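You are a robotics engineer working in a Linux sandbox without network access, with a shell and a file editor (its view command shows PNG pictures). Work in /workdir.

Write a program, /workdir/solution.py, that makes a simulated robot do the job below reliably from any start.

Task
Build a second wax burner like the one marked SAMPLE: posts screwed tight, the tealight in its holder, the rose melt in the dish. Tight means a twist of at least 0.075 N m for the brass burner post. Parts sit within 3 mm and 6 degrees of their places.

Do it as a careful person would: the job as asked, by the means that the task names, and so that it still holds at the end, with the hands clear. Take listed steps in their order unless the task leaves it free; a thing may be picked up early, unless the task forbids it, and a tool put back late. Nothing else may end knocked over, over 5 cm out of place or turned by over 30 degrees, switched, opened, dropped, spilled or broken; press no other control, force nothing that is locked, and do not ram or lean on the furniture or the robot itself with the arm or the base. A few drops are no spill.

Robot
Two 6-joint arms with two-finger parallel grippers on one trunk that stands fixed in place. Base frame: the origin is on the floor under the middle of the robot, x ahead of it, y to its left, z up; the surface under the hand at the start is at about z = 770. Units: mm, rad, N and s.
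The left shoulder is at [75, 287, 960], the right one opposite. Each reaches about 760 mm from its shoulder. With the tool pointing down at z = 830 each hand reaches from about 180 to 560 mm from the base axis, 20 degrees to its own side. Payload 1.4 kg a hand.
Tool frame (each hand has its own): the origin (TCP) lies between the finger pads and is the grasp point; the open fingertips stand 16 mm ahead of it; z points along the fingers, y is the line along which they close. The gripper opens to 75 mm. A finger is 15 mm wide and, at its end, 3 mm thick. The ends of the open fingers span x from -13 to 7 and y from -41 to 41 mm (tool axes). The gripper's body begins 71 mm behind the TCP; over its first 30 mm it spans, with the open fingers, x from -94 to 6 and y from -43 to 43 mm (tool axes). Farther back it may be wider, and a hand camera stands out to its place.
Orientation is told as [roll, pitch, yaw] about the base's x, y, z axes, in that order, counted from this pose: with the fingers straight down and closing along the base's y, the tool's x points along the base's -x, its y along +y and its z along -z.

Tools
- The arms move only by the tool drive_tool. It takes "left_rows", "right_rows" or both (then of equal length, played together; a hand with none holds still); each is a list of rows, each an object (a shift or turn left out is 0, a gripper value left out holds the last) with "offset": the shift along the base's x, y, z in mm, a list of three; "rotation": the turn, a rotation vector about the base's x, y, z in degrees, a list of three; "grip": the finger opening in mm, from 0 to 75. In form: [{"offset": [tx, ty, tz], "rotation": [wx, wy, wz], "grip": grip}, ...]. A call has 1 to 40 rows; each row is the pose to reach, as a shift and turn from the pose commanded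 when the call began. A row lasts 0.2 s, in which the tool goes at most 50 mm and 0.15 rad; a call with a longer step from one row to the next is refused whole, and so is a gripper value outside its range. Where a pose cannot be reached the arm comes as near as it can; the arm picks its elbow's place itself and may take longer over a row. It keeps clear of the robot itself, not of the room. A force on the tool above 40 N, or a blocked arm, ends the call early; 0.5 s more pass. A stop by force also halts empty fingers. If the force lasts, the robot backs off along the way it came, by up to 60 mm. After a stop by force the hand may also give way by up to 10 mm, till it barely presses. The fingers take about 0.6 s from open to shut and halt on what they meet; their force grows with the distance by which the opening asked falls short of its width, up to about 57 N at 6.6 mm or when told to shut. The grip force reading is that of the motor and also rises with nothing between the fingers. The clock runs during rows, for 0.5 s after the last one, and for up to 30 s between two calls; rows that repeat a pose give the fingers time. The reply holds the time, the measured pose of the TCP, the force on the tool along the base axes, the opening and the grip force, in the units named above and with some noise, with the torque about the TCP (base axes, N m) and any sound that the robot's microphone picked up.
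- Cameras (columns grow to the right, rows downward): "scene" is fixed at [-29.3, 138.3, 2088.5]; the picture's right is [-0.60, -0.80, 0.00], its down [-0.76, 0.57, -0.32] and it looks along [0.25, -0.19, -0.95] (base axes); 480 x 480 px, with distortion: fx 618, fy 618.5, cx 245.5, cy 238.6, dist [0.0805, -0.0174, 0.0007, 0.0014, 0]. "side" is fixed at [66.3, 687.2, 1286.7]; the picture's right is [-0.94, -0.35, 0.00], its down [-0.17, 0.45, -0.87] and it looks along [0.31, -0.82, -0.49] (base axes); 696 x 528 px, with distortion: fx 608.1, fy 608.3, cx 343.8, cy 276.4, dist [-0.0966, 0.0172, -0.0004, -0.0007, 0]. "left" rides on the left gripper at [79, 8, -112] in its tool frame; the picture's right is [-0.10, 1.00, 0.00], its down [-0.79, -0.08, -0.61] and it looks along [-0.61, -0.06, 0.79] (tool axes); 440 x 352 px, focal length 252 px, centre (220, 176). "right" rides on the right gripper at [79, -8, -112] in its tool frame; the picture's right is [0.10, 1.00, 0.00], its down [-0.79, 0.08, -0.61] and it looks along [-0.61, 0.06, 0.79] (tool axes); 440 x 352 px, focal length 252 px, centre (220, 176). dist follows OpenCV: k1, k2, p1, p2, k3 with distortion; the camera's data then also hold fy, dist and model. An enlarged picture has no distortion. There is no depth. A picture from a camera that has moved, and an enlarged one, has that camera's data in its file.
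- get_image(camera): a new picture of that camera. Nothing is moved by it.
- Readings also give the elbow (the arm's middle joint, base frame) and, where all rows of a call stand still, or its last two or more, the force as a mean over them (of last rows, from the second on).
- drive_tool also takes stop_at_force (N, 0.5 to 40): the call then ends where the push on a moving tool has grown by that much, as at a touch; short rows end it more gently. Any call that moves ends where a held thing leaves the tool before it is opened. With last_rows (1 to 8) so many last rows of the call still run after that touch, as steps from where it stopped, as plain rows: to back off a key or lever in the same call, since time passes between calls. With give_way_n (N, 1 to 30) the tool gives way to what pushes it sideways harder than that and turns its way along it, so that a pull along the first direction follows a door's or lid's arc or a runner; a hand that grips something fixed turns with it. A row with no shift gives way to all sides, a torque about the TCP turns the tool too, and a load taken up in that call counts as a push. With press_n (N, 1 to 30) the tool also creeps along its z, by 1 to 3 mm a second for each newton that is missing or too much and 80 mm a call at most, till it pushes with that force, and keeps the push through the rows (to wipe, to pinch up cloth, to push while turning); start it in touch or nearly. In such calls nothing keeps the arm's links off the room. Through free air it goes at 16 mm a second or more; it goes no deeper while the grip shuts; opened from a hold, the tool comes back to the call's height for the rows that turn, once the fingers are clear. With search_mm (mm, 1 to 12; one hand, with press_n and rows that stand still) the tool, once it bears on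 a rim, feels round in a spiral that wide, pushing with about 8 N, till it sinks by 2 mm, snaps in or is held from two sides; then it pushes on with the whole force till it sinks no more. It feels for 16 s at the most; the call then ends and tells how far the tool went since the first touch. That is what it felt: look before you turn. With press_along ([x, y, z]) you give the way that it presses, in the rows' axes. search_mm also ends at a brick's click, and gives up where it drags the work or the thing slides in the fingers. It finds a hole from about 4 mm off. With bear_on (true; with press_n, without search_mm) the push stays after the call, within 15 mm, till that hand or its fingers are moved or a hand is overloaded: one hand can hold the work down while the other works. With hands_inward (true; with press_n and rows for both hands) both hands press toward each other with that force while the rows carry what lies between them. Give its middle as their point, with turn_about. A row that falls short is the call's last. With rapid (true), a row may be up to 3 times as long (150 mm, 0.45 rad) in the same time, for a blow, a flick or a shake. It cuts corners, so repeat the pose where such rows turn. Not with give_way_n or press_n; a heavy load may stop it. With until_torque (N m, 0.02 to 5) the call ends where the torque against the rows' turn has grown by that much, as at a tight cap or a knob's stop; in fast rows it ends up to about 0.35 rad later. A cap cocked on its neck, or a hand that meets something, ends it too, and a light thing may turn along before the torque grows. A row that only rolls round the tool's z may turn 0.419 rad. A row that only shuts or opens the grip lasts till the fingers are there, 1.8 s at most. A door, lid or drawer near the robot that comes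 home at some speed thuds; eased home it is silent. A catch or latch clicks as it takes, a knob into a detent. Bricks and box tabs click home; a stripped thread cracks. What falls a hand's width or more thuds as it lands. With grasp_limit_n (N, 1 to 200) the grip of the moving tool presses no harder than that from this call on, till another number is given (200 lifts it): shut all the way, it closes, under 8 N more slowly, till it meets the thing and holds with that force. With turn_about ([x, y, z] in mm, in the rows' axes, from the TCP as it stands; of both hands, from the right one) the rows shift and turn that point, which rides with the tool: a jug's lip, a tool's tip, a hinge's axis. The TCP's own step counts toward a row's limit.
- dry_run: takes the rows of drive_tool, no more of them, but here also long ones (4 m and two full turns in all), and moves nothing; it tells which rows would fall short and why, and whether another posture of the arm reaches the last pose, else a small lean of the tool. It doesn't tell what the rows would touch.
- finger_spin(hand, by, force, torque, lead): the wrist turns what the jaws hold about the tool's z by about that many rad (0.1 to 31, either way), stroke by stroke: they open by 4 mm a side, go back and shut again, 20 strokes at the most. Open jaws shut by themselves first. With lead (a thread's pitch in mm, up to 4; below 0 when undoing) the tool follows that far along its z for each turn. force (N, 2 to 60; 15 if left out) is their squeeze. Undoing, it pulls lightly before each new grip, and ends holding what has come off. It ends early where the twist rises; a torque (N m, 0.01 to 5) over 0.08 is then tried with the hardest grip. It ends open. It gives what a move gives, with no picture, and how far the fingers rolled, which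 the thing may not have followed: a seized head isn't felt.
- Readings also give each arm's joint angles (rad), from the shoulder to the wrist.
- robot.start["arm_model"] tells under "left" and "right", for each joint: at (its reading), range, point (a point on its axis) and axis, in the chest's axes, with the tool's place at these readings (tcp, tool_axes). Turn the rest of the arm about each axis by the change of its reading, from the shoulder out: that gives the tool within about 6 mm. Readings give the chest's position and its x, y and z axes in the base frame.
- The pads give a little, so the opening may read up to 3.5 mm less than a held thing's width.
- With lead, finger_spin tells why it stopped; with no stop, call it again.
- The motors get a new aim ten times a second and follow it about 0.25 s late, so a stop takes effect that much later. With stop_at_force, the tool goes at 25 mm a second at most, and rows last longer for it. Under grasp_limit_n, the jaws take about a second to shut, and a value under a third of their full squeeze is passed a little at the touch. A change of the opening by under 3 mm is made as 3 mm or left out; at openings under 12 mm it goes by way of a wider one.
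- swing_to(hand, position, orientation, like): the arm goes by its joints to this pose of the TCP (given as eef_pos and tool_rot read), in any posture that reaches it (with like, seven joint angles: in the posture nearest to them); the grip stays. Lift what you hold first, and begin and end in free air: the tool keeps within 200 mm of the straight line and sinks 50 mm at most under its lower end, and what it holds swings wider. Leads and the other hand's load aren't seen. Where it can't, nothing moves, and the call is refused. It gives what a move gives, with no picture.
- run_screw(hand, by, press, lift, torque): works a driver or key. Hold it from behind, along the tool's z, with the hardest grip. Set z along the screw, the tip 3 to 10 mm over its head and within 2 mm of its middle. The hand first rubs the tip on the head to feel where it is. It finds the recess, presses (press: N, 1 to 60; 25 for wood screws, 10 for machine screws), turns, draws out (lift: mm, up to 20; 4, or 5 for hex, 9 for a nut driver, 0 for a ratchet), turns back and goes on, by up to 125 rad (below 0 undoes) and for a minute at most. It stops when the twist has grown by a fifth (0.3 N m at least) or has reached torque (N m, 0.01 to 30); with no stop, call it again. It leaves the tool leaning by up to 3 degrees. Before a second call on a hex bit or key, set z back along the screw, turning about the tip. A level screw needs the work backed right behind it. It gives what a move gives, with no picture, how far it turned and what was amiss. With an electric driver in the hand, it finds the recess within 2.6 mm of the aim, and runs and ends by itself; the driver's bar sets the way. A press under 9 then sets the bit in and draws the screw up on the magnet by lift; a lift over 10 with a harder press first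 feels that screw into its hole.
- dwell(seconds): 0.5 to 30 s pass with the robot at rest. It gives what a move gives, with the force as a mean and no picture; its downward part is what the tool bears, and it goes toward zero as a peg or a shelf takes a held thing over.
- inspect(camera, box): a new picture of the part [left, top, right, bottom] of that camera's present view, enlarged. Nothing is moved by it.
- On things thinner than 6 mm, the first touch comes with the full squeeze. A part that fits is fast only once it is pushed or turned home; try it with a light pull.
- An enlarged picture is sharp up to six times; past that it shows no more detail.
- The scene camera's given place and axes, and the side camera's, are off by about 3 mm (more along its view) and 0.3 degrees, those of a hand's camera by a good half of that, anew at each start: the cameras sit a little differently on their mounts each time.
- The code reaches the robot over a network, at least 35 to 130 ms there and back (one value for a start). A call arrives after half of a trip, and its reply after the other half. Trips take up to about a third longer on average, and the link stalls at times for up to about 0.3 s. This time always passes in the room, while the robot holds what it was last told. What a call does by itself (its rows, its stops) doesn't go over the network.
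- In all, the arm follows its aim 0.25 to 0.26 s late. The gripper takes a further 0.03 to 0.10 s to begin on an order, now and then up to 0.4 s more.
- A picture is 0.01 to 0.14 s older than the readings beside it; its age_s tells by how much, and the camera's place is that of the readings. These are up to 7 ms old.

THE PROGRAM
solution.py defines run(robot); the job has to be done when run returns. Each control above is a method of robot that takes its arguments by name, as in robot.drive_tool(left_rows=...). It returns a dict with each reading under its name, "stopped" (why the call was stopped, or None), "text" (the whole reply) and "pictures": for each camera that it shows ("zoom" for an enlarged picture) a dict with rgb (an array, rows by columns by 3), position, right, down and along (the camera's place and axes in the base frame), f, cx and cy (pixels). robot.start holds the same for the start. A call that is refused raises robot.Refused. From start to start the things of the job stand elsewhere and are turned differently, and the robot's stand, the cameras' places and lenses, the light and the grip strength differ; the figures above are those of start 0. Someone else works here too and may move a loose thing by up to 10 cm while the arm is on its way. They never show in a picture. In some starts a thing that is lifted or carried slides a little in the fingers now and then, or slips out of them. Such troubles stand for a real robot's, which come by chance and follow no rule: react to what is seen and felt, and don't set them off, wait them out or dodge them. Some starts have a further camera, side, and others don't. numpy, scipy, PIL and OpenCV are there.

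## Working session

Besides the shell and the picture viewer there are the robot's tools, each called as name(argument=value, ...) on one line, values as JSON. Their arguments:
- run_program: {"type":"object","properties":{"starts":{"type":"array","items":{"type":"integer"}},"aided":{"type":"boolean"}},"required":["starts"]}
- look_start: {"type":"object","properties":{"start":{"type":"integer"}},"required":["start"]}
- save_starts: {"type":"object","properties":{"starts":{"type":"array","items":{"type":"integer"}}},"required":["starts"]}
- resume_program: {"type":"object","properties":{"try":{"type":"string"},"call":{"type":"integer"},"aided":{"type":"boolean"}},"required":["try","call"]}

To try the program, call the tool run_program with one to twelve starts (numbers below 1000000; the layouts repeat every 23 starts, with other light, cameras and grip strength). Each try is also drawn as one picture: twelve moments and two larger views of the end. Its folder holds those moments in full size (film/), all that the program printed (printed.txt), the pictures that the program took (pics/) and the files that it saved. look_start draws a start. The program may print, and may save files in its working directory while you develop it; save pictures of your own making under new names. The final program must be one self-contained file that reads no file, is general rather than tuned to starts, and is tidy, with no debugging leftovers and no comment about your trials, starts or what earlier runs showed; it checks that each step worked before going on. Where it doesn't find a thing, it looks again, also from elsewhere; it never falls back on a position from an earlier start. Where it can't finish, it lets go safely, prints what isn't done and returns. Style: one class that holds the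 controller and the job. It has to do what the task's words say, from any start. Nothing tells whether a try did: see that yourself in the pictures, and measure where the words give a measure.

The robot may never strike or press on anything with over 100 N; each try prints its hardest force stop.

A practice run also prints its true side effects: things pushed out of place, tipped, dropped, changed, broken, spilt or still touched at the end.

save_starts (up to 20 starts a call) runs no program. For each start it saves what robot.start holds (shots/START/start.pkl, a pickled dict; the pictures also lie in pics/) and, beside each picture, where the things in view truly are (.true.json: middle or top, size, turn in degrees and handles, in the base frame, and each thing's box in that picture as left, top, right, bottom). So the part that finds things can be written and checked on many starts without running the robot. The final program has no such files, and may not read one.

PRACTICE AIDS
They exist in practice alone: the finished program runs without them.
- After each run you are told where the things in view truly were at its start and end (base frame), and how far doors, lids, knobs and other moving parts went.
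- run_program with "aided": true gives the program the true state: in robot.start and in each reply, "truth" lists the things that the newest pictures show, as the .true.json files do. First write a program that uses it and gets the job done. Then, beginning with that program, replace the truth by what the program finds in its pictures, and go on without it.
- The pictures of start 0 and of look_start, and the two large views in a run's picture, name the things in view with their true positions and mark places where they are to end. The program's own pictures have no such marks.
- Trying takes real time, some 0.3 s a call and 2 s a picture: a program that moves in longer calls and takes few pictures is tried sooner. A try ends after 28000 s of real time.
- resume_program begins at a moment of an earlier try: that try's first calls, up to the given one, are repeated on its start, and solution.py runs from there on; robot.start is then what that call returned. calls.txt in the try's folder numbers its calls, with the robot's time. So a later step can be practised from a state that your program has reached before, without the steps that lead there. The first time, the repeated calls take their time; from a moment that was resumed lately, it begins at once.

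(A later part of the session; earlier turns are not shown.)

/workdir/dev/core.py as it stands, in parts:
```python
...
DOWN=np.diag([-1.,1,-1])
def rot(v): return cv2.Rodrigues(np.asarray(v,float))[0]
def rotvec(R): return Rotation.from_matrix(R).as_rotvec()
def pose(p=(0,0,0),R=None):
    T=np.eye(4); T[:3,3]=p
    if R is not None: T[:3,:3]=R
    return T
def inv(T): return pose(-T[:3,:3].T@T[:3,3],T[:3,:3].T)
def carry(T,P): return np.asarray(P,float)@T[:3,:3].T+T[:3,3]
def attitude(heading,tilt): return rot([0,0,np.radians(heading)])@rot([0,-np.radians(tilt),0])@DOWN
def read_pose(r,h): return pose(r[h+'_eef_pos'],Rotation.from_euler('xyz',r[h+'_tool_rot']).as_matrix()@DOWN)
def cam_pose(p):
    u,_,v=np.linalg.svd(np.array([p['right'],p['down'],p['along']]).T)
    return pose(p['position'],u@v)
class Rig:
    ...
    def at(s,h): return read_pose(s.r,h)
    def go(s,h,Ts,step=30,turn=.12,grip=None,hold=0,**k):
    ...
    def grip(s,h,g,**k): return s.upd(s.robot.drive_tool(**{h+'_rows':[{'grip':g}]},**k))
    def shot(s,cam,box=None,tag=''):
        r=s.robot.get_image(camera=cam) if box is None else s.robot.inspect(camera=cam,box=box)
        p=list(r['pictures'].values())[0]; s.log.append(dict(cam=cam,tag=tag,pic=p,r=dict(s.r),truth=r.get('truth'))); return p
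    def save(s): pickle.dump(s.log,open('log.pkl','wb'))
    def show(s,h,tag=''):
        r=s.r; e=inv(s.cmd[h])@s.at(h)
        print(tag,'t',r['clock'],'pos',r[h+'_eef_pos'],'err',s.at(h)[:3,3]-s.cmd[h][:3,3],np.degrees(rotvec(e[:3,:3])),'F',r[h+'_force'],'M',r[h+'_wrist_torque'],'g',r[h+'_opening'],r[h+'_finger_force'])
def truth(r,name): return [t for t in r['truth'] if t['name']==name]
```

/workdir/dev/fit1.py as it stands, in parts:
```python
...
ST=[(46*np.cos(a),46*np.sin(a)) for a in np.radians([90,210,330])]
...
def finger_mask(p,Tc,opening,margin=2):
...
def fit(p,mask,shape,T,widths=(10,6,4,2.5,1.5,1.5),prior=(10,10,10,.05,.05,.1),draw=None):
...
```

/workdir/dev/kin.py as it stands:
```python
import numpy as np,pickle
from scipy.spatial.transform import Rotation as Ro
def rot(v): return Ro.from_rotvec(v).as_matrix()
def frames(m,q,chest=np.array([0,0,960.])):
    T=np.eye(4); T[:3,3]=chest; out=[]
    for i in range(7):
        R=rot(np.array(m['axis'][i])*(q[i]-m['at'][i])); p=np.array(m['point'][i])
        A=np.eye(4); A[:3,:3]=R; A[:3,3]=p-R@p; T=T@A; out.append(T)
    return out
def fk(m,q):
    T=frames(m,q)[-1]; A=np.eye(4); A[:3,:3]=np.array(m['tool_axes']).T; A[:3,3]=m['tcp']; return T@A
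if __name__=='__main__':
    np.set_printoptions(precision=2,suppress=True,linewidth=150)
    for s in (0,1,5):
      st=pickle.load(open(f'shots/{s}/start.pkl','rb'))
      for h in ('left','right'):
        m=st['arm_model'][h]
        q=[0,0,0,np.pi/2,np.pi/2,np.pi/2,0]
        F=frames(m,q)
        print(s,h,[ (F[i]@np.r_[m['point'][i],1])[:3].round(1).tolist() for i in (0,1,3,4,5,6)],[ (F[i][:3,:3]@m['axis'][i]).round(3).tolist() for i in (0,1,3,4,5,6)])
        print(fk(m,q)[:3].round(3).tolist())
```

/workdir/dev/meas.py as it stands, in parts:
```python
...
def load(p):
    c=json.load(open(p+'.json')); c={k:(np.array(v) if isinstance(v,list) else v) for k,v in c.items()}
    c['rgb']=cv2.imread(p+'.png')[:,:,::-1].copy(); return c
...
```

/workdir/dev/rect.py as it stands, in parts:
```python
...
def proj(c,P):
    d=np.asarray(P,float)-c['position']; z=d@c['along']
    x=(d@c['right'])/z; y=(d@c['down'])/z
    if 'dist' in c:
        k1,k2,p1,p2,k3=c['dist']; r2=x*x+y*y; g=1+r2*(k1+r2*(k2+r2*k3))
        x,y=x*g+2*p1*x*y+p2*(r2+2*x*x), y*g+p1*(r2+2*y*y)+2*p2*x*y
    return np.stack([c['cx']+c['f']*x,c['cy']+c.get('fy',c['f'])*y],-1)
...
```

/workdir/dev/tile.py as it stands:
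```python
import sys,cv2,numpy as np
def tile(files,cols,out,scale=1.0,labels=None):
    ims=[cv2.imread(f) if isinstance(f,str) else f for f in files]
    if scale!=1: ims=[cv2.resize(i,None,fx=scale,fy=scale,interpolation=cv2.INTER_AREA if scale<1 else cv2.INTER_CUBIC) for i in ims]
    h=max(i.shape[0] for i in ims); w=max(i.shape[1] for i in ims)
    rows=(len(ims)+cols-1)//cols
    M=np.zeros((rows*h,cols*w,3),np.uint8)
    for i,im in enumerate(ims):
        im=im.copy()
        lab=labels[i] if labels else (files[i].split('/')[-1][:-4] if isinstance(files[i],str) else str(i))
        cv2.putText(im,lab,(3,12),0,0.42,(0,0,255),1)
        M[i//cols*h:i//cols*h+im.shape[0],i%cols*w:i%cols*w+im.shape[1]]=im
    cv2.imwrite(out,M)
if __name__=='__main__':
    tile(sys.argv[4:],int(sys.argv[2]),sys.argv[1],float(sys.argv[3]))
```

View /workdir/dev/t.png

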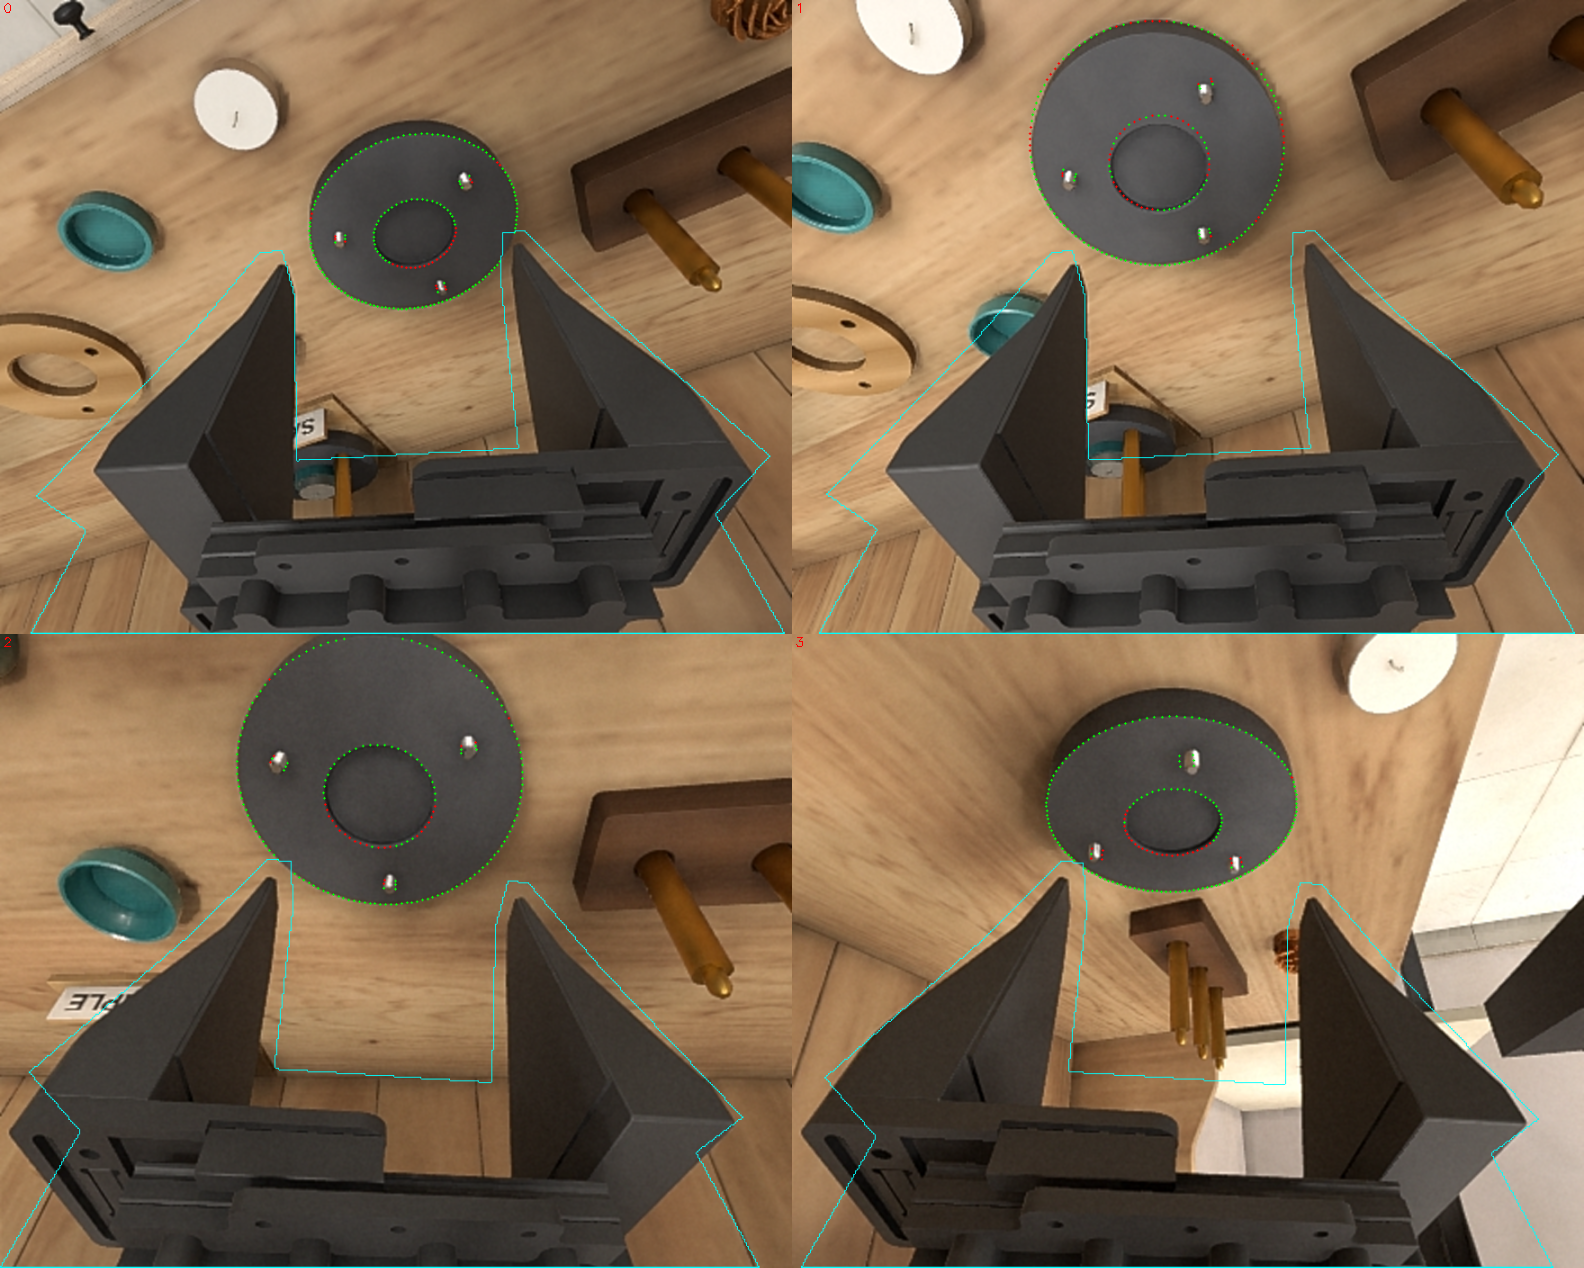

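```bash
cd /workdir; cat > dev/fit2.py <<'E'
from fit1 import *
SH={'slate burner base':dict(rims=[(0,0,19,64),(0,0,1.5,64)],walls=[],solids=[(0,0,26,64,1.5,19)]),
'wooden burner ring':dict(rims=[(0,0,11,60),(0,0,0,60),(0,0,0,27.6)]+[(x,y,11,4.5) for x,y in ST],walls=[],solids=[(0,0,27.6,60,0,11)]),
'tealight holder':dict(rims=[(0,0,13.8,24),(0,0,0,24)],walls=[],solids=[(0,0,-1,24,0,13.8)]),
'tealight':dict(rims=[(0,0,16,19)],walls=[],solids=[]),
'melting dish':dict(rims=[(0,0,23.8,31),(0,0,24,28.3)],walls=[],solids=[]),
'brass burner post':dict(rims=[],walls=[(0,0,7.5,20,83)],solids=[(0,0,-1,7.5,0,85)])}
def world(th,O):
    S=dict(rims=[],walls=[],solids=[])
    for t in th:
        if t['name'] not in SH: continue
        T=inv(O)@pose([*t['centre'][:2],t['foot_top_z'][0]],rot([0,0,np.radians(t['yaw'])])); dz=T[2,3]
        for k,L in SH[t['name']].items():
            for c in L:
                x,y,_=carry(T,[c[0],c[1],0])
                S[k].append((x,y,c[2]+dz,c[3]) if k=='rims' else (x,y,c[2],c[3]+dz,c[4]+dz) if k=='walls' else (x,y,c[2],c[3],c[4]+dz,c[5]+dz))
    return S
if __name__=='__main__':
    C=pickle.load(open('dev/cal.pkl','rb')); i=0; ims=[]
    for run in ('006_start12','006_start22'):
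        L=pickle.load(open(f'runs/{run}/log.pkl','rb'))
        th={t['name']+str(t['centre']):t for e in L for t in e['truth']}.values()
        for e in L:
            c=C[i]; i+=1; p=e['pic']; B=c['B']; S=world(th,B); mask=finger_mask(p,c['Tc'],75,3)
            grp=[d for d in C if d['run']==run and d['h']==c['h']]
            dp=np.median([d['true'][:3,3]-d['read'][:3,3] for d in grp],0); dr=np.median([rotvec(d['true'][:3,:3]@d['read'][:3,:3].T) for d in grp],0)
            best=None
            for true in (c['true'],pose(c['read'][:3,3]+dp,rot(dr)@c['read'][:3,:3])):
                T=inv(true@c['Tc'])@B; im=[]
                T,q,r,P=fit(p,mask,S,T,widths=(8,8,6,4,3,2,1.5,1.5),draw=im)
                if best is None or q>best[1]: best=(T,q,im[0])
            c['true']=B@inv(best[0])@inv(c['Tc']); c['qual']=best[1]; ims.append(best[2])
    print(np.round([c['qual'] for c in C],2))
    pickle.dump(C,open('dev/cal2.pkl','wb'))
    tile([ims[i] for i in(0,5,30,35)],2,'dev/t.png',.9)
E
python3 dev/fit2.py
cat > dev/cal.py <<'E'
from core import *
from kin import fk,frames
from scipy.optimize import least_squares
C=pickle.load(open('dev/cal2.pkl','rb')); J=[0,1,3,4,5,6]
def grav(m,q):
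    F=frames(m,q); T=fk(m,q)
    P=[(F[i]@np.r_[m['point'][i],1])[:3] for i in range(7)]; A=[F[i][:3,:3]@m['axis'][i] for i in range(7)]
    masses=[(1,(P[1]+P[3])/2,1.0),(3,(P[3]+P[4])/2,.8),(4,P[5],.4),(5,P[6],.4),(6,carry(T,[-40,0,-90]),.6)]
    return np.array([sum(np.cross(c-P[i],[0,0,-9.81*w])@A[i] for k,c,w in masses if k>=i)/1000 for i in J])
for run in ('006_start12','006_start22'):
  for h in('left','right'):
    G=[c for c in C if c['run']==run and c['h']==h and c['qual']>.55]; m=G[0]['model']
    for c in G: c['g']=grav(m,c['q'])
    for name,idx in (('offsets',range(6)),('off+mount',range(12)),('off+mount+base',range(18)),('+sag',list(range(12))+list(range(18,24)))):
        idx=list(idx)
        def res(x):
            y=np.zeros(24); y[idx]=x; R=[]
            for c in G:
                q=np.array(c['q']); q2=q.copy(); q2[J]+=np.radians(y[:6]+y[18:24]*c['g'])
                T=pose(y[12:15],rot(np.radians(y[15:18])/10))@fk(m,q2)@inv(fk(m,q))@c['read']@pose(y[6:9],rot(np.radians(y[9:12])))
                R.append(np.r_[T[:3,3]-c['true'][:3,3],3*np.degrees(rotvec(T[:3,:3]@c['true'][:3,:3].T))])
            return np.r_[np.ravel(R),x*.1]
        r=least_squares(res,np.zeros(len(idx)),loss='soft_l1'); R=r.fun[:-len(idx)].reshape(-1,6)/[1,1,1,3,3,3]
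        print(run,h,len(G),name,'mad',np.median(abs(R),0)*1.48,'\n     x',r.x)
E
python3 dev/cal.py
```

```text
[0.84 0.84 0.95 0.89 0.83 0.86 0.89 0.86 0.75 0.81 0.71 0.79 0.75 0.75 0.85 0.91 0.79 0.82 0.79 0.93 0.83 0.91 0.82 0.81 0.86 0.9  0.83 0.81 0.74 0.85 0.72 0.88 0.82
 0.78 0.92 0.83 0.7  0.75 0.87 0.91 0.81 0.86 0.84 0.75 0.89 0.71 0.73 0.84 0.78 0.82 0.76 0.8  0.79 0.8  0.83 0.81 0.76 0.76 0.74 0.9  0.75 0.79 0.86 0.82 0.84 0.86
 0.91 0.96 0.99 0.77 0.79 0.92 0.92 0.93 0.68 0.73 0.91 0.75 0.81 0.91 0.75 0.84 0.9  0.86 0.82 0.9  0.69 0.77]
006_start12 left 22 offsets mad [0.76 1.21 1.34 0.27 0.38 0.18] 
     x [ 2.27 -1.29  1.25 -1.53  3.74  1.07]
006_start12 left 22 off+mount mad [0.58 0.72 1.14 0.23 0.24 0.21] 
     x [ 1.98 -0.95  1.56 -2.2   3.38  0.68  0.2  -1.09 -3.96 -0.44 -0.1  -0.06]
006_start12 left 22 off+mount+base mad [0.54 0.33 0.39 0.12 0.17 0.13] 
     x [ 0.83  0.06  0.84 -2.54  2.93  1.15  0.14  0.15 -2.07 -0.03 -0.07  1.49 -2.62  1.14  2.72  3.12 -3.63  1.37]
006_start12 left 22 +sag mad [0.67 0.7  0.54 0.27 0.24 0.21] 
     x [ 1.99 -2.28  3.15 -2.14  3.4   1.03  0.43 -0.96 -2.53 -0.41 -0.09  0.27  0.    0.15 -0.36  0.51  0.38  0.74]
006_start12 right 22 offsets mad [2.88 2.49 1.36 0.36 0.21 0.1 ] 
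     x [ 1.47 -2.85  3.98 -4.4   0.62 -2.97]
006_start12 right 22 off+mount mad [0.62 1.38 1.46 0.23 0.24 0.09] 
     x [ 1.36 -1.89  2.49 -3.7   0.22 -1.83  4.   -0.6  -1.5   0.51 -0.16 -1.27]
006_start12 right 22 off+mount+base mad [0.58 0.8  0.52 0.2  0.14 0.11] 
     x [ 0.6   0.24 -0.01 -3.31  0.27 -2.25  2.16 -1.05 -3.92  0.16 -0.05 -1.91 -9.81  3.12 -0.02  1.73 -0.89 -3.51]
006_start12 right 22 +sag mad [0.59 1.03 0.51 0.29 0.24 0.14] 
     x [ 1.36 -3.87  4.18 -3.36  0.26 -1.61  3.33 -0.76  0.92  0.5  -0.44 -1.47 -0.    0.21 -0.39  0.52  2.92  0.66]
006_start22 left 22 offsets mad [1.26 1.5  0.78 0.2  0.19 0.13] 
     x [ 0.34 -0.32  0.4   0.65  1.18  0.71]
006_start22 left 22 off+mount mad [0.73 0.7  0.66 0.12 0.21 0.16] 
     x [ 0.13 -0.05  0.69  0.02  1.24  1.04  0.94 -1.17 -3.49  0.12  0.15  0.57]
006_start22 left 22 off+mount+base mad [0.71 0.73 0.38 0.15 0.21 0.1 ] 
     x [-0.27 -0.43  1.03  0.15  0.81  0.71  1.04 -1.21 -4.19  0.22  0.15  0.26  6.71  4.33 -4.24  3.44 -3.89 -2.53]
006_start22 left 22 +sag mad [0.79 0.76 0.47 0.11 0.18 0.14] 
     x [ 0.12  0.43  0.41 -0.09  1.24  0.97  0.87 -1.22 -4.61  0.12  0.21  0.5  -0.   -0.05  0.09 -0.34 -0.56 -0.05]
006_start22 right 22 offsets mad [1.62 1.23 1.12 0.27 0.27 0.15] 
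     x [-0.04  0.5   0.55 -1.05 -0.65  1.33]
006_start22 right 22 off+mount mad [0.89 0.88 1.34 0.25 0.33 0.18] 
     x [-0.23 -0.    0.93 -0.85 -0.89  1.13 -2.06  0.84  2.47  0.27 -0.06  0.  ]
006_start22 right 22 off+mount+base mad [0.75 0.83 0.7  0.26 0.24 0.19] 
     x [-0.75  0.86  0.49 -1.27 -1.27  0.9  -2.22  0.74  2.92  0.05 -0.   -0.13  1.44 -4.74  1.88 -2.93 -3.81  0.23]
006_start22 right 22 +sag mad [0.89 0.91 0.83 0.22 0.28 0.18] 
     x [-0.22 -1.02  2.59 -0.92 -0.89  1.12 -1.88  0.8   3.24  0.27 -0.04  0.01  0.    0.11 -0.35  0.38  0.13  0.68]
```

```bash
cd /workdir; cat >> dev/core.py <<'E'
def joints(side,T):
    R=T[:3,:3]; W=carry(T,[-44,0,-166.3]); S=np.array([60,300*side,960.]); d=W-S
    a=np.arctan2(d[1],d[0]); u=np.array([np.cos(a),np.sin(a),0]); v=np.array([-u[1],u[0],0]); z=R[:,2]
    k=z-v*(z@v); k/=np.linalg.norm(k); out=np.cross(k,v)
    J5=W-74*k; r=(J5-S)@u-20; h=J5[2]-S[2]; L1,L2=264,np.hypot(245,60); D=np.hypot(r,h)
    if D>L1+L2: return None
    e=np.arctan2(h,r)+np.arccos((L1*L1+D*D-L2*L2)/(2*L1*D))
    f=np.arctan2(h-L1*np.sin(e),r-L1*np.cos(e))-np.arctan2(60,245)
    return np.array([a,np.pi/2-e,e-f,f-np.arctan2(k[2],k@u),np.arcsin(z@v),np.arctan2(-(R[:,1]@out),-(R[:,0]@out))])
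def tool(side,q):
    T=pose([60,300*side,960],rot([0,0,q[0]]))@pose([20,0,0],rot([0,q[1],0]))@pose([0,0,264],rot([0,q[2]-np.pi/2,0]))
    T=T@pose([245,0,60],rot([0,q[3]-np.pi/2,0]))@pose([0,0,-74],rot([q[4],0,0]))@pose(R=rot([0,0,q[5]]))
    return T@pose([-44,0,-166.3],DOWN)
E
cat > dev/t.py <<'E'
from core import *
from kin import fk
C=pickle.load(open('dev/cal2.pkl','rb'))
for c in C[::9]:
    sd=1 if c['h']=='left' else -1; q=joints(sd,c['read']); 
    print(c['h'],(inv(fk(c['model'],c['q']))@c['read'])[:3,3],q,np.array(c['q']),np.abs(tool(sd,q)-c['read']).max(), c['Tc'][:3,3])
print(C[0]['Tc'].round(4).tolist(),C[30]['Tc'].round(4).tolist())
E
python3 dev/t.py
```

```text
left [-0.41 -0.39 -0.03] [-0.81  0.5   1.42  1.1   0.15  0.47] [0.81 0.5  0.   1.43 1.1  1.72 0.47] 1.1368683772161603e-13 [  77.89    8.14 -111.52]
left [0.36 0.1  0.08] [-0.55  0.3   1.8   0.63 -0.17 -0.3 ] [ 0.56  0.3   0.    1.8   0.63  1.4  -0.3 ] 5.684341886080802e-14 [  78.45    8.79 -111.15]
left [-0.09  0.04 -0.1 ] [-0.66  0.18  1.99  0.59 -0.03  0.16] [0.66 0.18 0.   1.99 0.59 1.54 0.16] 1.1368683772161603e-13 [  77.99    8.5  -111.07]
right [ 0.05 -0.46 -0.18] [0.71 0.75 1.13 1.12 0.15 0.51] [ 0.71  0.75  0.    1.13  1.12  1.42 -0.52] 1.1368683772161603e-13 [  79.72   -8.36 -113.78]
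right [-0.04 -0.35 -0.39] [ 0.92  0.39  1.72  0.76 -0.34 -0.79] [0.93 0.39 0.   1.72 0.76 1.91 0.79] 1.1368683772161603e-13 [  78.11   -8.32 -113.13]
left [ 0.05 -0.29 -0.53] [-0.67  0.69  1.18  1.21 -0.01  0.87] [0.67 0.69 0.   1.18 1.22 1.56 0.87] 1.1368683772161603e-13 [  77.71    8.32 -111.62]
left [-0.17  0.24 -0.34] [-0.99  0.69  1.2   1.23  0.6   1.39] [0.99 0.69 0.   1.2  1.23 2.17 1.39] 4.547473508864641e-13 [  78.46    7.97 -111.08]
left [-0.51  0.1  -0.33] [-0.63  0.53  1.47  0.91 -0.11 -0.8 ] [ 0.63  0.53  0.    1.48  0.91  1.46 -0.8 ] 1.7053025658242404e-13 [  79.77    8.66 -111.11]
right [-0.06 -0.17 -0.74] [0.68 0.7  1.11 1.28 0.11 1.15] [ 0.68  0.7   0.    1.11  1.28  1.46 -1.15] 5.684341886080802e-14 [  79.13   -8.68 -113.73]
right [ 0.   -0.4   0.04] [ 0.82  0.41  1.66  0.75 -0.15 -0.39] [0.82 0.41 0.   1.66 0.75 1.72 0.38] 1.7763568394002505e-15 [  77.77   -8.49 -113.57]
[[-0.1, -0.7864, -0.6096, 77.8937], [0.995, -0.0782, -0.0623, 8.1403], [0.0013, -0.6127, 0.7903, -111.5225], [0.0, 0.0, 0.0, 1.0]] [[0.0944, -0.7868, -0.6099, 78.5591], [0.9955, 0.0755, 0.0567, -8.5477], [0.0015, -0.6125, 0.7904, -113.5373], [0.0, 0.0, 0.0, 1.0]]
```

```bash
cd /workdir; cat > dev/cal.py <<'E'
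from core import *
from scipy.optimize import least_squares
C=pickle.load(open('dev/cal2.pkl','rb'))
def grav(sd,q):
    r2=264*np.sin(q[1]); f=np.pi/2-q[1]-q[2]; r3=245*np.cos(f)-60*np.sin(f); r4=np.cos(f-q[3])
    return np.array([0,(r2*2.7+r3*1.8+r4*150)/100,(r3*1.8+r4*150)/100,r4*1.5,np.sin(q[4]),0])
out={}
for run,s in (('006_start12',12),('006_start22',22)):
  st=pickle.load(open(f'shots/{s}/start.pkl','rb'))
  for h,sd in(('left',1),('right',-1)):
    Tc=inv(read_pose(st,h))@cam_pose(st['pictures'][h]); print(Tc[:3,3])
    G=[c for c in C if c['run']==run and c['h']==h and c['qual']>.55]
    for c in G:
        c['qq']=joints(sd,c['read']@c['Tc']@inv(Tc)); c['g']=grav(sd,c['qq']); c['cam']=c['true']@c['Tc']
    for name,idx in (('off+mountpos',range(9)),('+basexyz',list(range(9))+[12,13,14]),('+mount rot',range(15)),('+sag',list(range(9))+list(range(19,23))),('all',range(24))):
        idx=list(idx)
        def res(x):
            y=np.zeros(24); y[idx]=x; R=[]
            for c in G:
                T=pose(y[12:15],rot(np.radians(y[15:18])/10))@tool(sd,c['qq']+np.radians(y[:6]+y[18:24]*c['g']/10))@pose(y[6:9],rot(np.radians(y[9:12])))
                true=c['cam']@inv(Tc); piv=carry(inv(true),c['B'][:3,3])
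                R.append(np.r_[carry(T,piv)-carry(true,piv),3*np.degrees(rotvec(T[:3,:3]@true[:3,:3].T))])
            return np.r_[np.ravel(R),x*.1]
        r=least_squares(res,np.zeros(len(idx)),loss='soft_l1'); R=r.fun[:-len(idx)].reshape(-1,6)/[1,1,1,3,3,3]
        print(run,h,name,'mad',np.median(abs(R),0)*1.48,'\n     x',r.x)
        if name=='+basexyz': out[s,h]=r.x
pickle.dump(out,open('dev/calx.pkl','wb'))
E
python3 dev/cal.py
```

```text
[  77.73    7.71 -111.54]
006_start12 left off+mountpos mad [0.38 0.91 1.18 0.28 0.28 0.16] 
     x [-2.08 -0.79  1.39 -2.13  3.58  0.86  0.16  0.05 -4.34]
006_start12 left +basexyz mad [0.43 0.64 0.67 0.14 0.19 0.16] 
     x [ -0.51   0.03   0.74  -2.56   3.32  -0.64  -0.14  -0.81  -1.98 -11.35  -5.17   4.5 ]
006_start12 left +mount rot mad [0.39 0.65 0.57 0.14 0.24 0.15] 
     x [-0.73  0.11  0.72 -2.54  3.26  0.07  0.16 -0.73 -2.15 -0.14 -0.12  0.5  -9.8  -3.7   4.92]
006_start12 left +sag mad [0.46 0.91 0.62 0.2  0.28 0.16] 
     x [-2.02 -1.46  3.63 -2.57  3.58  0.8   0.01 -0.44 -6.35  0.86 -3.81 -2.45  1.97]
006_start12 left all mad [0.44 0.52 0.29 0.13 0.16 0.11] 
     x [-0.82  0.08 -0.31 -2.65  2.83  0.13  0.13 -0.64 -1.91 -0.06 -0.08  0.36 -0.29  2.43  3.3   3.48 -4.98  0.31 -0.    0.09  2.74 -1.43 -0.89  0.  ]
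[  78.42   -8.11 -113.56]
006_start12 right off+mountpos mad [0.68 1.19 1.61 0.36 0.34 0.1 ] 
     x [ 1.56 -1.93  2.62 -3.89 -0.58  2.9   3.86 -0.64 -1.78]
006_start12 right +basexyz mad [0.61 0.63 0.4  0.17 0.11 0.12] 
     x [  0.16   0.01   0.04  -3.37  -0.32   4.23   1.96   0.09  -4.09 -14.1    0.73  -1.12]
006_start12 right +mount rot mad [0.53 0.68 0.45 0.16 0.13 0.11] 
     x [  0.43   0.1   -0.03  -3.31  -0.28   2.37   2.05  -0.95  -4.37   0.16  -0.07  -1.6  -12.26  -1.    -1.05]
006_start12 right +sag mad [0.8  0.75 0.36 0.5  0.23 0.07] 
     x [ 1.57 -4.26  3.16 -4.22 -0.6   2.88  2.54 -0.84 -1.54  2.18  0.46 -2.75 -7.31]
006_start12 right all mad [0.49 0.69 0.38 0.17 0.13 0.11] 
     x [ 0.75 -0.02 -0.48 -3.18 -0.36  2.39  2.15 -0.93 -3.43  0.16 -0.1  -1.63 -9.68  2.87 -0.09  1.91 -0.5  -3.49  0.    0.23  0.77  1.58 -2.03  0.  ]
[  77.9     8.56 -111.59]
006_start22 left off+mountpos mad [0.65 0.82 0.71 0.2  0.19 0.16] 
     x [-0.02  0.03  0.5   0.2   1.11  0.37  1.33 -2.1  -3.26]
006_start22 left +basexyz mad [0.51 0.85 0.4  0.18 0.19 0.17] 
     x [-0.19 -0.27  0.8   0.23  1.12  0.53  1.42 -1.9  -3.85  2.09 -0.14 -1.13]
006_start22 left +mount rot mad [0.49 0.88 0.38 0.17 0.2  0.16] 
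     x [-0.03 -0.33  0.83  0.19  1.19  0.71  1.15 -1.37 -3.68  0.12  0.12  0.33  0.83 -1.29 -1.24]
006_start22 left +sag mad [0.52 0.87 0.37 0.18 0.21 0.17] 
     x [-0.03  0.05 -0.36  0.33  1.1   0.38  1.31 -1.96 -2.48 -0.09  1.57  1.   -1.42]
006_start22 left all mad [0.34 0.78 0.39 0.11 0.16 0.1 ] 
     x [ 0.23 -1.11  0.1   0.24  0.76  0.73  1.11 -1.19 -4.26  0.23  0.17  0.18  8.92  4.96 -5.3   3.93 -4.51 -3.1   0.    0.51  2.5  -1.28 -0.55  0.  ]
[  78.12   -8.07 -113.98]
006_start22 right off+mountpos mad [0.78 0.71 1.05 0.22 0.23 0.12] 
     x [-0.16 -0.1   1.06 -0.95  0.74 -1.2  -2.26  0.31  2.63]
006_start22 right +basexyz mad [1.16 0.57 0.65 0.21 0.19 0.18] 
     x [-0.89  0.84  0.57 -1.42  0.84 -0.51 -2.42  0.72  3.19 -6.52  1.49  4.88]
006_start22 right +mount rot mad [1.16 0.57 0.61 0.22 0.24 0.18] 
     x [-0.64  0.86  0.52 -1.38  0.91 -0.73 -2.49  0.95  3.04  0.15  0.    0.01 -4.93 -0.28  4.63]
006_start22 right +sag mad [0.94 0.69 0.51 0.25 0.27 0.12] 
     x [-0.16 -1.16  1.62 -1.    0.73 -1.2  -2.17  0.33  3.    1.11 -1.1   2.75  0.09]
006_start22 right all mad [0.99 0.51 0.64 0.23 0.25 0.18] 
     x [-0.69 -0.21  0.47 -0.91  1.21 -0.62 -2.18  0.78  2.86  0.02  0.01  0.03 -1.45 -5.37 -1.34 -4.23 -1.57 -1.33 -0.    0.55 -0.24  3.15  1.76  0.  ]
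```

```bash
cd /workdir; cat >> dev/core.py <<'E'
import builtins
def say(*a):
    with open('log.txt','a') as f: builtins.print(*a,file=f)
print=say
class Cal(Rig):
    def setup(s,start):
        X=pickle.load(open('/workdir/dev/calx.pkl','rb')); s.x={h:X[start,h] for h in('left','right')}
    def true(s,h,T=None):
        sd=1 if h=='left' else -1; x=s.x[h]; T=s.at(h) if T is None else T
        return pose(x[9:12])@tool(sd,joints(sd,T)+np.radians(x[:6]))
    def read(s,h,T):
        sd=1 if h=='left' else -1; x=s.x[h]
        return tool(sd,joints(sd,pose(-x[9:12])@T)-np.radians(x[:6]))
    def to(s,h,Ts,**k):
        return s.go(h,[s.read(h,T) for T in (Ts if isinstance(Ts,list) else [Ts])],**k)
    def zoom(s,cam,P,half,tag=''):
        from rect import proj
        c=s.robot.start['pictures'][cam]; u=proj(c,P); w=half*c['f']/np.linalg.norm(c['position']-P)
        return s.shot(cam,[int(u[0]-w),int(u[1]-w*.75),int(u[0]+w),int(u[1]+w*.75)],tag)
    def near(s,name,P):
        L=[t for t in s.log[-1]['truth'] if t['name']==name]
        return min(L,key=lambda t:np.linalg.norm(np.array(t['centre'])-P)) if L else None
E
cat > solution.py <<'E'
import sys; sys.path.append('/workdir/dev')
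from core import *
def run(robot):
    g=Cal(robot); g.setup(22); h='left'
    g.go('right',pose([260,-420,990],DOWN))
    b=truth(robot.start,'slate burner base')[0]; a=np.radians(b['yaw']+90+120); stud=np.array([b['centre'][0]+46*np.cos(a),b['centre'][1]+46*np.sin(a),789])
    P=np.array([450,158.,858]); R=attitude(-25,20)
    g.to(h,pose(P+[-20,0,60],R),grip=36); g.shot(h)
    g.to(h,pose(P,R),step=10,hold=2); g.show(h,'at post'); g.shot(h); g.zoom('side',P,60)
    g.grip(h,0,grasp_limit_n=25); g.show(h,'gripped'); g.shot(h); print(g.near('brass burner post',P))
    g.to(h,pose(P+[0,0,45],R),step=8,hold=2); g.show(h,'lifted'); g.shot(h); print(g.near('brass burner post',P))
    R=attitude(0,20); top=stud+[0,0,82+10+6]
    g.to(h,[pose(top+[0,0,15],R),pose(top,R)],hold=3)
    for i in range(3):
        g.show(h,'over'); g.shot(h); t=g.near('brass burner post',stud); print(t,stud)
        e=np.r_[stud[:2]-t['centre'][:2],0]
        if np.abs(e).max()<.8: break
        top=top+e; g.to(h,pose(top,R),hold=2)
    g.shot(h,[150,20,290,132]); g.zoom('side',stud+[0,0,15],40)
    for dz in range(2,15,2):
        g.to(h,pose(top-[0,0,dz],R),hold=1); g.show(h,f'down {dz}'); g.zoom('side',stud+[0,0,15],40); print(g.near('brass burner post',stud))
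    top=top-[0,0,12]
    for k in range(1,7):
        g.to(h,[pose(top,attitude(-15*k+5*j,20)) for j in(2,1,0)],hold=1); g.show(h,f'turn {k}'); g.zoom('side',stud+[0,0,15],40); print(g.near('brass burner post',stud),g.near('slate burner base',stud))
    g.grip(h,30); g.show(h,'open'); g.zoom('side',stud+[0,0,40],80); print(g.near('brass burner post',stud))
    g.save()
E
```

```text
(no output)
```

run_program(starts=[22], aided=true)

```text
start 22: the program ran to its end; ended at 38 s after 46 calls; force stops 0; side effects: none; picture: runs/007_start22/film.png
truly, at the start (base frame, mm): slate burner base middle [409.0, 25.0, 784.0], turned -89.0 degrees; tealight holder middle [330.0, -137.0, 777.0], turned 51.0 degrees; tealight middle [302.0, -26.0, 778.0], turned -57.0 degrees; wooden burner ring middle [407.0, -271.0, 776.0], turned -110.0 degrees; melting dish middle [465.0, -132.0, 782.0], turned 86.0 degrees; wax rose melt middle [364.0, 219.0, 787.0], turned -137.0 degrees; brass burner post middle [447.0, 268.0, 824.0], turned -88.0 degrees; brass burner post middle [448.0, 213.0, 824.0], turned -88.0 degrees; brass burner post middle [450.0, 158.0, 824.0], turned -88.0 degrees; post block middle [448.0, 213.0, 781.0], turned -88.0 degrees; small candle box middle [618.0, 90.0, 1147.0], turned -92.0 degrees; small candle box middle [628.0, 370.0, 1147.0], turned -90.0 degrees; sample wax burner middle [632.0, -180.0, 846.0], turned -90.0 degrees
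truly, at the end (base frame, mm): slate burner base middle [409.0, 25.0, 784.0], turned -89.0 degrees; tealight holder middle [330.0, -137.0, 777.0], turned 51.0 degrees; tealight middle [302.0, -26.0, 778.0], turned -57.0 degrees; wooden burner ring middle [407.0, -271.0, 776.0], turned -110.0 degrees; melting dish middle [465.0, -132.0, 782.0], turned 86.0 degrees; wax rose melt middle [364.0, 219.0, 787.0], turned -137.0 degrees; brass burner post middle [447.0, 268.0, 824.0], turned -89.0 degrees; brass burner post middle [448.0, 213.0, 824.0], turned -89.0 degrees; brass burner post middle [385.0, 65.0, 842.0], turned -155.0 degrees; post block middle [448.0, 213.0, 781.0], turned -89.0 degrees; measuring jug middle [414.0, -533.0, 830.0], turned 70.0 degrees; sample wax burner middle [632.0, -180.0, 846.0], turned -90.0 degrees; small candle box middle [618.0, 90.0, 1147.0], turned -92.0 degrees; small candle box middle [628.0, 190.0, 1147.0], turned -95.0 degrees; six-petal silicone mould middle [628.0, -350.0, 1119.0], turned 90.0 degrees; small candle box middle [618.0, 280.0, 1147.0], turned -85.0 degrees
```

```bash
cd /workdir; cat > dev/lg <<'E'
#!/bin/bash
# show the log of a run, compactly
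sed -E "s/\{'name': '([a-z]+ )*([a-z]+)', 'centre': /<\2 /g; s/'size': \[[^]]*\], //g; s/'foot_top_z'/ft/g; s/, 'box': \[[^]]*\]//g; s/\.0([],])/\1/g; s/'//g; s/  +/ /g" $1/log.txt
E
chmod +x dev/lg; dev/lg runs/007_start22; ls runs/007_start22/pics/*png | xargs -n1 basename | tr '\n' ' '
```

```text
at post t 8.8 pos [452.1, 153.8, 862.5] err [-0.21 -1.21 1.19] [-0.03 -0.06 -0.13] F [0.1, 0.1, 0.1] M [0.02, 0.02, 0.02] g 36.0 0.0
gripped t 11.0 pos [451.6, 154.6, 861.2] err [-0.71 -0.41 -0.11] [-0.03 0.06 -0.13] F [0.1, -0.4, -0.2] M [-0.03, 0.01, 0.01] g 14.5 22.3
<post [449, 157, 824], yaw: -88, tilt: 1, ft: [776, 872]}
lifted t 13.4 pos [448.7, 156.2, 899.5] err [-3.3 1.08 -6.98] [ 0.11 1.26 -0.1 ] F [0.1, 0.5, -2.1] M [0, -0.06, 0.01] g 14.2 21.5
<post [446, 159, 862], yaw: -88, tilt: 1, ft: [814, 910]}
over t 15.8 pos [383.4, 61.1, 889.8] err [-2.63 0.71 -0.35] [-0.11 0.43 0.33] F [-0.2, -0.7, -0.4] M [-0.02, 0.04, 0] g 14.2 21.9
<post [382, 64, 852], yaw: -64, tilt: 1, ft: [804, 900]} [385.31 64.43 789. ]
over t 17.2 pos [385.5, 61.6, 888.6] err [-3.87 0.75 -1.54] [-0.3 0.55 0.27] F [-0.6, 0.1, -1.2] M [-0.07, 0.03, 0.03] g 14.2 21.5
<post [384, 65, 850], yaw: -64, tilt: 1, ft: [802, 899]} [385.31 64.43 789. ]
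over t 18.6 pos [387.2, 61.6, 887.6] err [-3.47 1.31 -2.54] [-0.3 0.55 0.27] F [-2.1, 0.7, -1.6] M [-0.02, 0, -0.02] g 14.2 22.3
<post [385, 65, 850], yaw: -64, tilt: 1, ft: [801, 898]} [385.31 64.43 789. ]
down 2 t 20.2 pos [387.4, 61.3, 886.7] err [-3.29 1.02 -1.43] [-0.3 0.55 0.27] F [-1, 0.6, -1.4] M [-0.02, 0.03, 0.01] g 14.2 21.3
<post [386, 65, 849], yaw: -64, tilt: 1, ft: [800, 897]}
down 4 t 21.4 pos [387.7, 60.9, 885.6] err [-3. 0.63 -0.53] [-0.22 0.49 0.16] F [-0.3, -0.1, -0.4] M [0.01, 0.03, -0.01] g 14.2 22.1
<post [386, 64, 848], yaw: -64, tilt: 1, ft: [799, 896]}
down 6 t 22.6 pos [388.4, 60.4, 884] err [-2.31 0.14 -0.12] [-0.22 0.49 0.16] F [-0.1, -0.9, -1.1] M [-0.01, -0.03, -0.01] g 14.2 21.4
<post [387, 64, 846], yaw: -64, tilt: 1, ft: [798, 894]}
down 8 t 23.8 pos [388.5, 60.5, 883.9] err [-2.22 0.24 1.79] [-0.22 0.49 0.16] F [0.2, -0.3, 0.5] M [0.05, 0.07, 0.06] g 14.2 21.6
<post [387, 64, 846], yaw: -64, tilt: 1, ft: [798, 894]}
down 10 t 25.0 pos [387.8, 60.4, 883.2] err [-2.93 0.15 3.1 ] [-0.07 0.5 0.27] F [0.2, -0.4, 1.2] M [0.07, 0.1, 0.03] g 14.2 21.4
<post [386, 64, 845], yaw: -64, tilt: 1, ft: [797, 893]}
down 12 t 26.2 pos [387, 61.2, 880] err [-3.75 0.96 1.91] [-0.19 0.78 0.26] F [-1.1, 0.1, 2.1] M [-0.09, -0.03, 0.03] g 14.2 21.3
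<post [385, 64, 842], yaw: -65, tilt: 0, ft: [794, 890]}
down 14 t 27.4 pos [386.8, 60.9, 880] err [-3.96 0.67 3.91] [-0.17 0.78 0.32] F [-0.6, -0.5, 2.5] M [-0.09, -0.02, 0] g 14.2 21.3
<post [385, 64, 842], yaw: -65, tilt: 0, ft: [794, 890]}
turn 1 t 29.1 pos [387.1, 60.8, 880.1] err [-3.82 0.54 1.86] [-0.09 0.85 -0.11] F [-0.6, -0.3, 1.9] M [0, -0.05, 0.03] g 14.2 21.1
<post [385, 64, 842], yaw: -80, tilt: 0, ft: [794, 890]} <base [409, 25, 784], yaw: -89, tilt: 0, ft: [770, 799]}
turn 2 t 30.6 pos [387.1, 60.6, 880.1] err [-3.97 0.34 1.74] [ 0.04 0.66 -0.16] F [0.3, -1.2, 1.5] M [0.1, 0.08, 0.05] g 14.2 21.8
<post [385, 64, 842], yaw: -95, tilt: 0, ft: [794, 890]} <base [409, 25, 784], yaw: -89, tilt: 0, ft: [770, 799]}
turn 3 t 32.2 pos [387.1, 60.3, 880] err [-4.09 0.07 1.57] [0.29 0.65 0.05] F [-2.3, 0.7, 0.5] M [0.08, -0.15, -0.01] g 14.2 21.4
<post [385, 64, 842], yaw: -110, tilt: 0, ft: [794, 890]} <base [409, 25, 785], yaw: -89, tilt: 0, ft: [770, 799]}
turn 4 t 33.8 pos [386.8, 59.9, 880.1] err [-4.47 -0.28 1.64] [ 0.31 0.34 -0.05] F [-3.4, 0, 0.4] M [0.1, -0.11, 0.03] g 14.2 21.6
<post [385, 64, 842], yaw: -125, tilt: 0, ft: [794, 890]} <base [409, 25, 785], yaw: -89, tilt: 0, ft: [770, 799]}
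turn 5 t 35.4 pos [386.5, 59.7, 879.8] err [-4.81 -0.4 1.36] [ 0.61 0.37 -0.16] F [-6.6, 1.8, 0.9] M [0.15, -0.07, 0.07] g 14.2 21.8
<post [385, 64, 842], yaw: -140, tilt: 0, ft: [794, 890]} <base [409, 25, 785], yaw: -89, tilt: 0, ft: [770, 799]}
turn 6 t 37.0 pos [386.3, 59.8, 879.9] err [-5.02 -0.21 1.52] [ 0.55 0.24 -0.52] F [-3, 1.8, 0.1] M [0.02, -0.1, 0.01] g 14.2 21.5
<post [385, 64, 842], yaw: -155, tilt: 0, ft: [794, 890]} <base [409, 25, 784], yaw: -89, tilt: 0, ft: [770, 799]}
open t 38.2 pos [388.4, 60, 879] err [-2.92 -0.01 0.62] [ 0.32 0.24 -0.51] F [-1.2, 0.3, 0.6] M [0, 0.04, 0.03] g 30.2 0.1
<post [385, 65, 842], yaw: -155, tilt: 0, ft: [794, 890]}
000_left.png 000_right.png 000_scene.png 000_side.png 004_left.png 006_left.png 007_zoom.png 009_left.png 012_left.png 014_left.png 016_left.png 019_left.png 020_zoom.png 021_zoom.png 023_zoom.png 025_zoom.png 027_zoom.png 030_zoom.png 032_zoom.png 034_zoom.png 036_zoom.png 039_zoom.png 041_zoom.png 043_zoom.png 045_zoom.png 048_zoom.png 050_zoom.png 052_zoom.png 
```

```bash
cd /workdir/runs/007_start22/pics; python3 - <<'E'
import sys; sys.path.append('/workdir/dev')
from tile import *
f=['004_left','007_zoom','012_left','019_left','020_zoom','021_zoom','036_zoom','050_zoom','052_zoom']
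ims=[cv2.resize(cv2.imread(n+'.png'),(440,340),interpolation=cv2.INTER_AREA) for n in f]
tile(ims,3,'/workdir/dev/t.png',1,f)
E
```

```text
(no output)
```

View /workdir/dev/t.png

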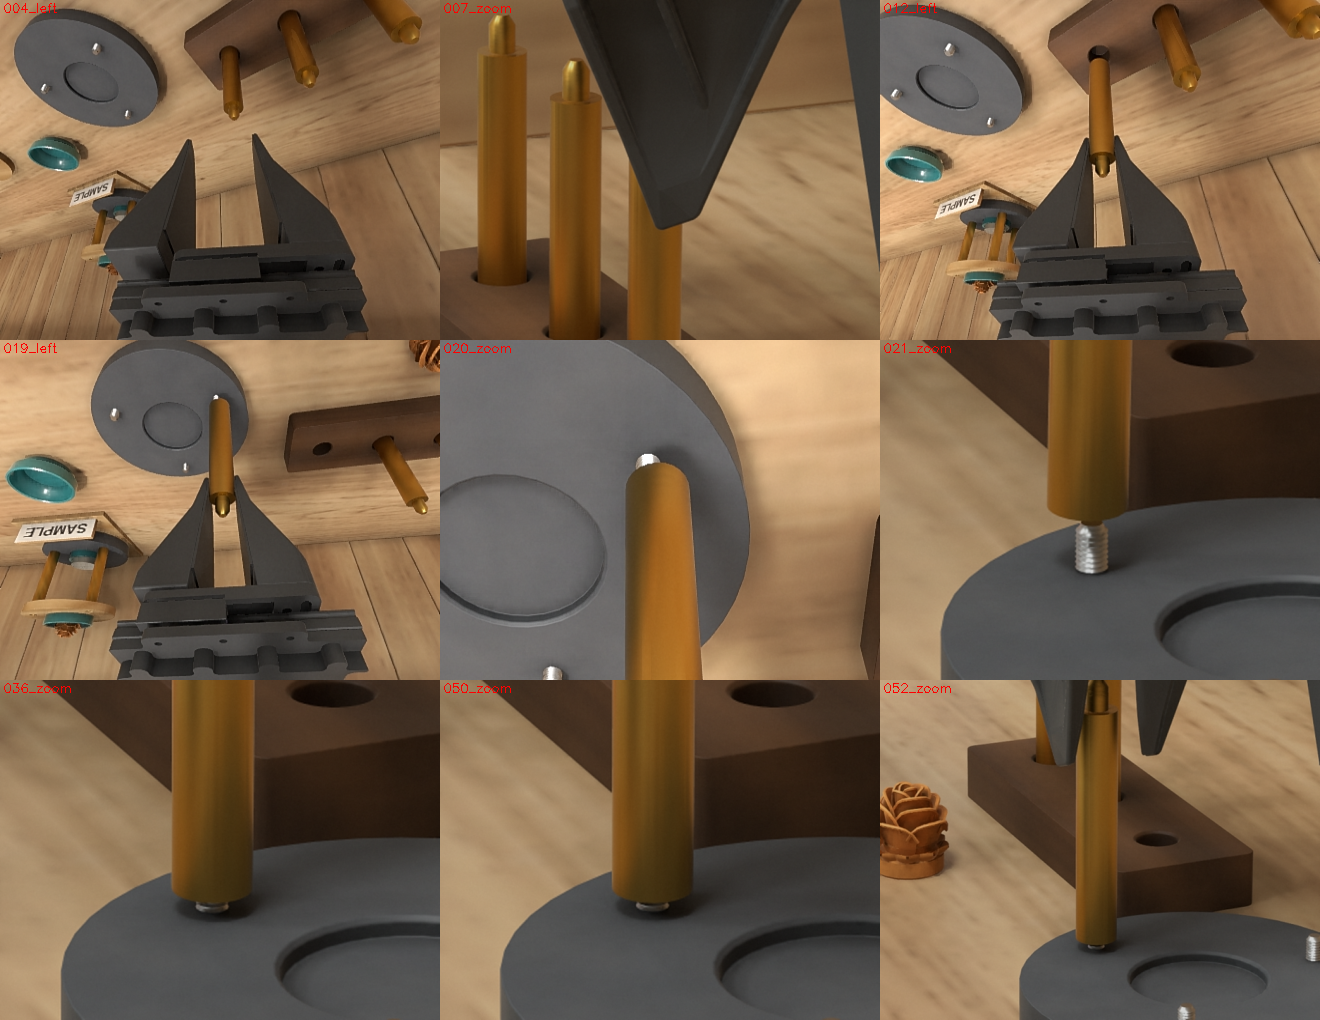

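```bash
cd /workdir; tail -3 runs/007_start22/calls.txt; cat > solution.py <<'E'
import sys; sys.path.append('/workdir/dev')
from core import *
def run(robot):
    g=Cal(robot); g.setup(22); h='left'
    g.robot.start['pictures']=pickle.load(open('/workdir/shots/22/start.pkl','rb'))['pictures']
    stud=np.array([385.3,64.4,789]); top=stud+[0,0,84]
    arc=lambda a,b:[pose(top,attitude(x,20)) for x in np.linspace(a,b,int(abs(a-b)/6)+1)]
    for k in range(14):
        g.to(h,arc(-90,30),grip=30,hold=1)
        g.grip(h,0,grasp_limit_n=25); g.show(h,'grip')
        g.to(h,arc(30,-90),hold=1); g.show(h,f'turn {k}'); g.zoom('side',stud+[0,0,15],40); print(g.near('brass burner post',stud),g.near('slate burner base',stud))
        t=g.near('brass burner post',stud); top[:2]=t['centre'][:2]
        g.grip(h,30)
    g.to(h,pose(top+[0,0,50],attitude(-90,20)))
    g.save()
E
```

```text
44 37.2 s inspect
45 38.2 s drive_tool
46 38.4 s inspect
```

resume_program(try="007_start22", call=45, aided=true)

```text
start 22: the program ran to its end; ended at 223 s after 71 calls; force stops 0; side effects: none; picture: runs/008_start22/film.png
truly, at the start (base frame, mm): slate burner base middle [409.0, 25.0, 784.0], turned -89.0 degrees; tealight holder middle [330.0, -137.0, 777.0], turned 51.0 degrees; tealight middle [302.0, -26.0, 778.0], turned -57.0 degrees; wooden burner ring middle [407.0, -271.0, 776.0], turned -110.0 degrees; melting dish middle [465.0, -132.0, 782.0], turned 86.0 degrees; wax rose melt middle [364.0, 219.0, 787.0], turned -137.0 degrees; brass burner post middle [447.0, 268.0, 824.0], turned -88.0 degrees; brass burner post middle [448.0, 213.0, 824.0], turned -88.0 degrees; brass burner post middle [450.0, 158.0, 824.0], turned -88.0 degrees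; post block middle [448.0, 213.0, 781.0], turned -88.0 degrees; small candle box middle [618.0, 90.0, 1147.0], turned -92.0 degrees; small candle box middle [628.0, 370.0, 1147.0], turned -90.0 degrees; sample wax burner middle [632.0, -180.0, 846.0], turned -90.0 degrees
truly, at the end (base frame, mm): slate burner base middle [389.0, 22.0, 784.0], turned -123.0 degrees; tealight holder middle [330.0, -137.0, 777.0], turned 51.0 degrees; tealight middle [302.0, -26.0, 778.0], turned -57.0 degrees; wooden burner ring middle [407.0, -271.0, 776.0], turned -110.0 degrees; melting dish middle [465.0, -132.0, 782.0], turned 86.0 degrees; wax rose melt middle [364.0, 219.0, 787.0], turned -137.0 degrees; brass burner post middle [447.0, 268.0, 824.0], turned -89.0 degrees; brass burner post middle [448.0, 213.0, 824.0], turned -89.0 degrees; brass burner post middle [391.0, 67.0, 838.0], turned -98.0 degrees; post block middle [448.0, 213.0, 781.0], turned -89.0 degrees; measuring jug middle [414.0, -533.0, 830.0], turned 70.0 degrees; small candle box middle [618.0, 90.0, 1147.0], turned -92.0 degrees; small candle box middle [628.0, 190.0, 1147.0], turned -95.0 degrees; sample wax burner middle [632.0, -180.0, 846.0], turned -90.0 degrees; small candle box middle [618.0, 280.0, 1147.0], turned -85.0 degrees; six-petal silicone mould middle [628.0, -350.0, 1119.0], turned 90.0 degrees
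truly, parts that move: top hutch drawer slides from 0 (shut) to 368 (open) mm: 0 at the start, 0 to 0 on the way, 0 at the end
```

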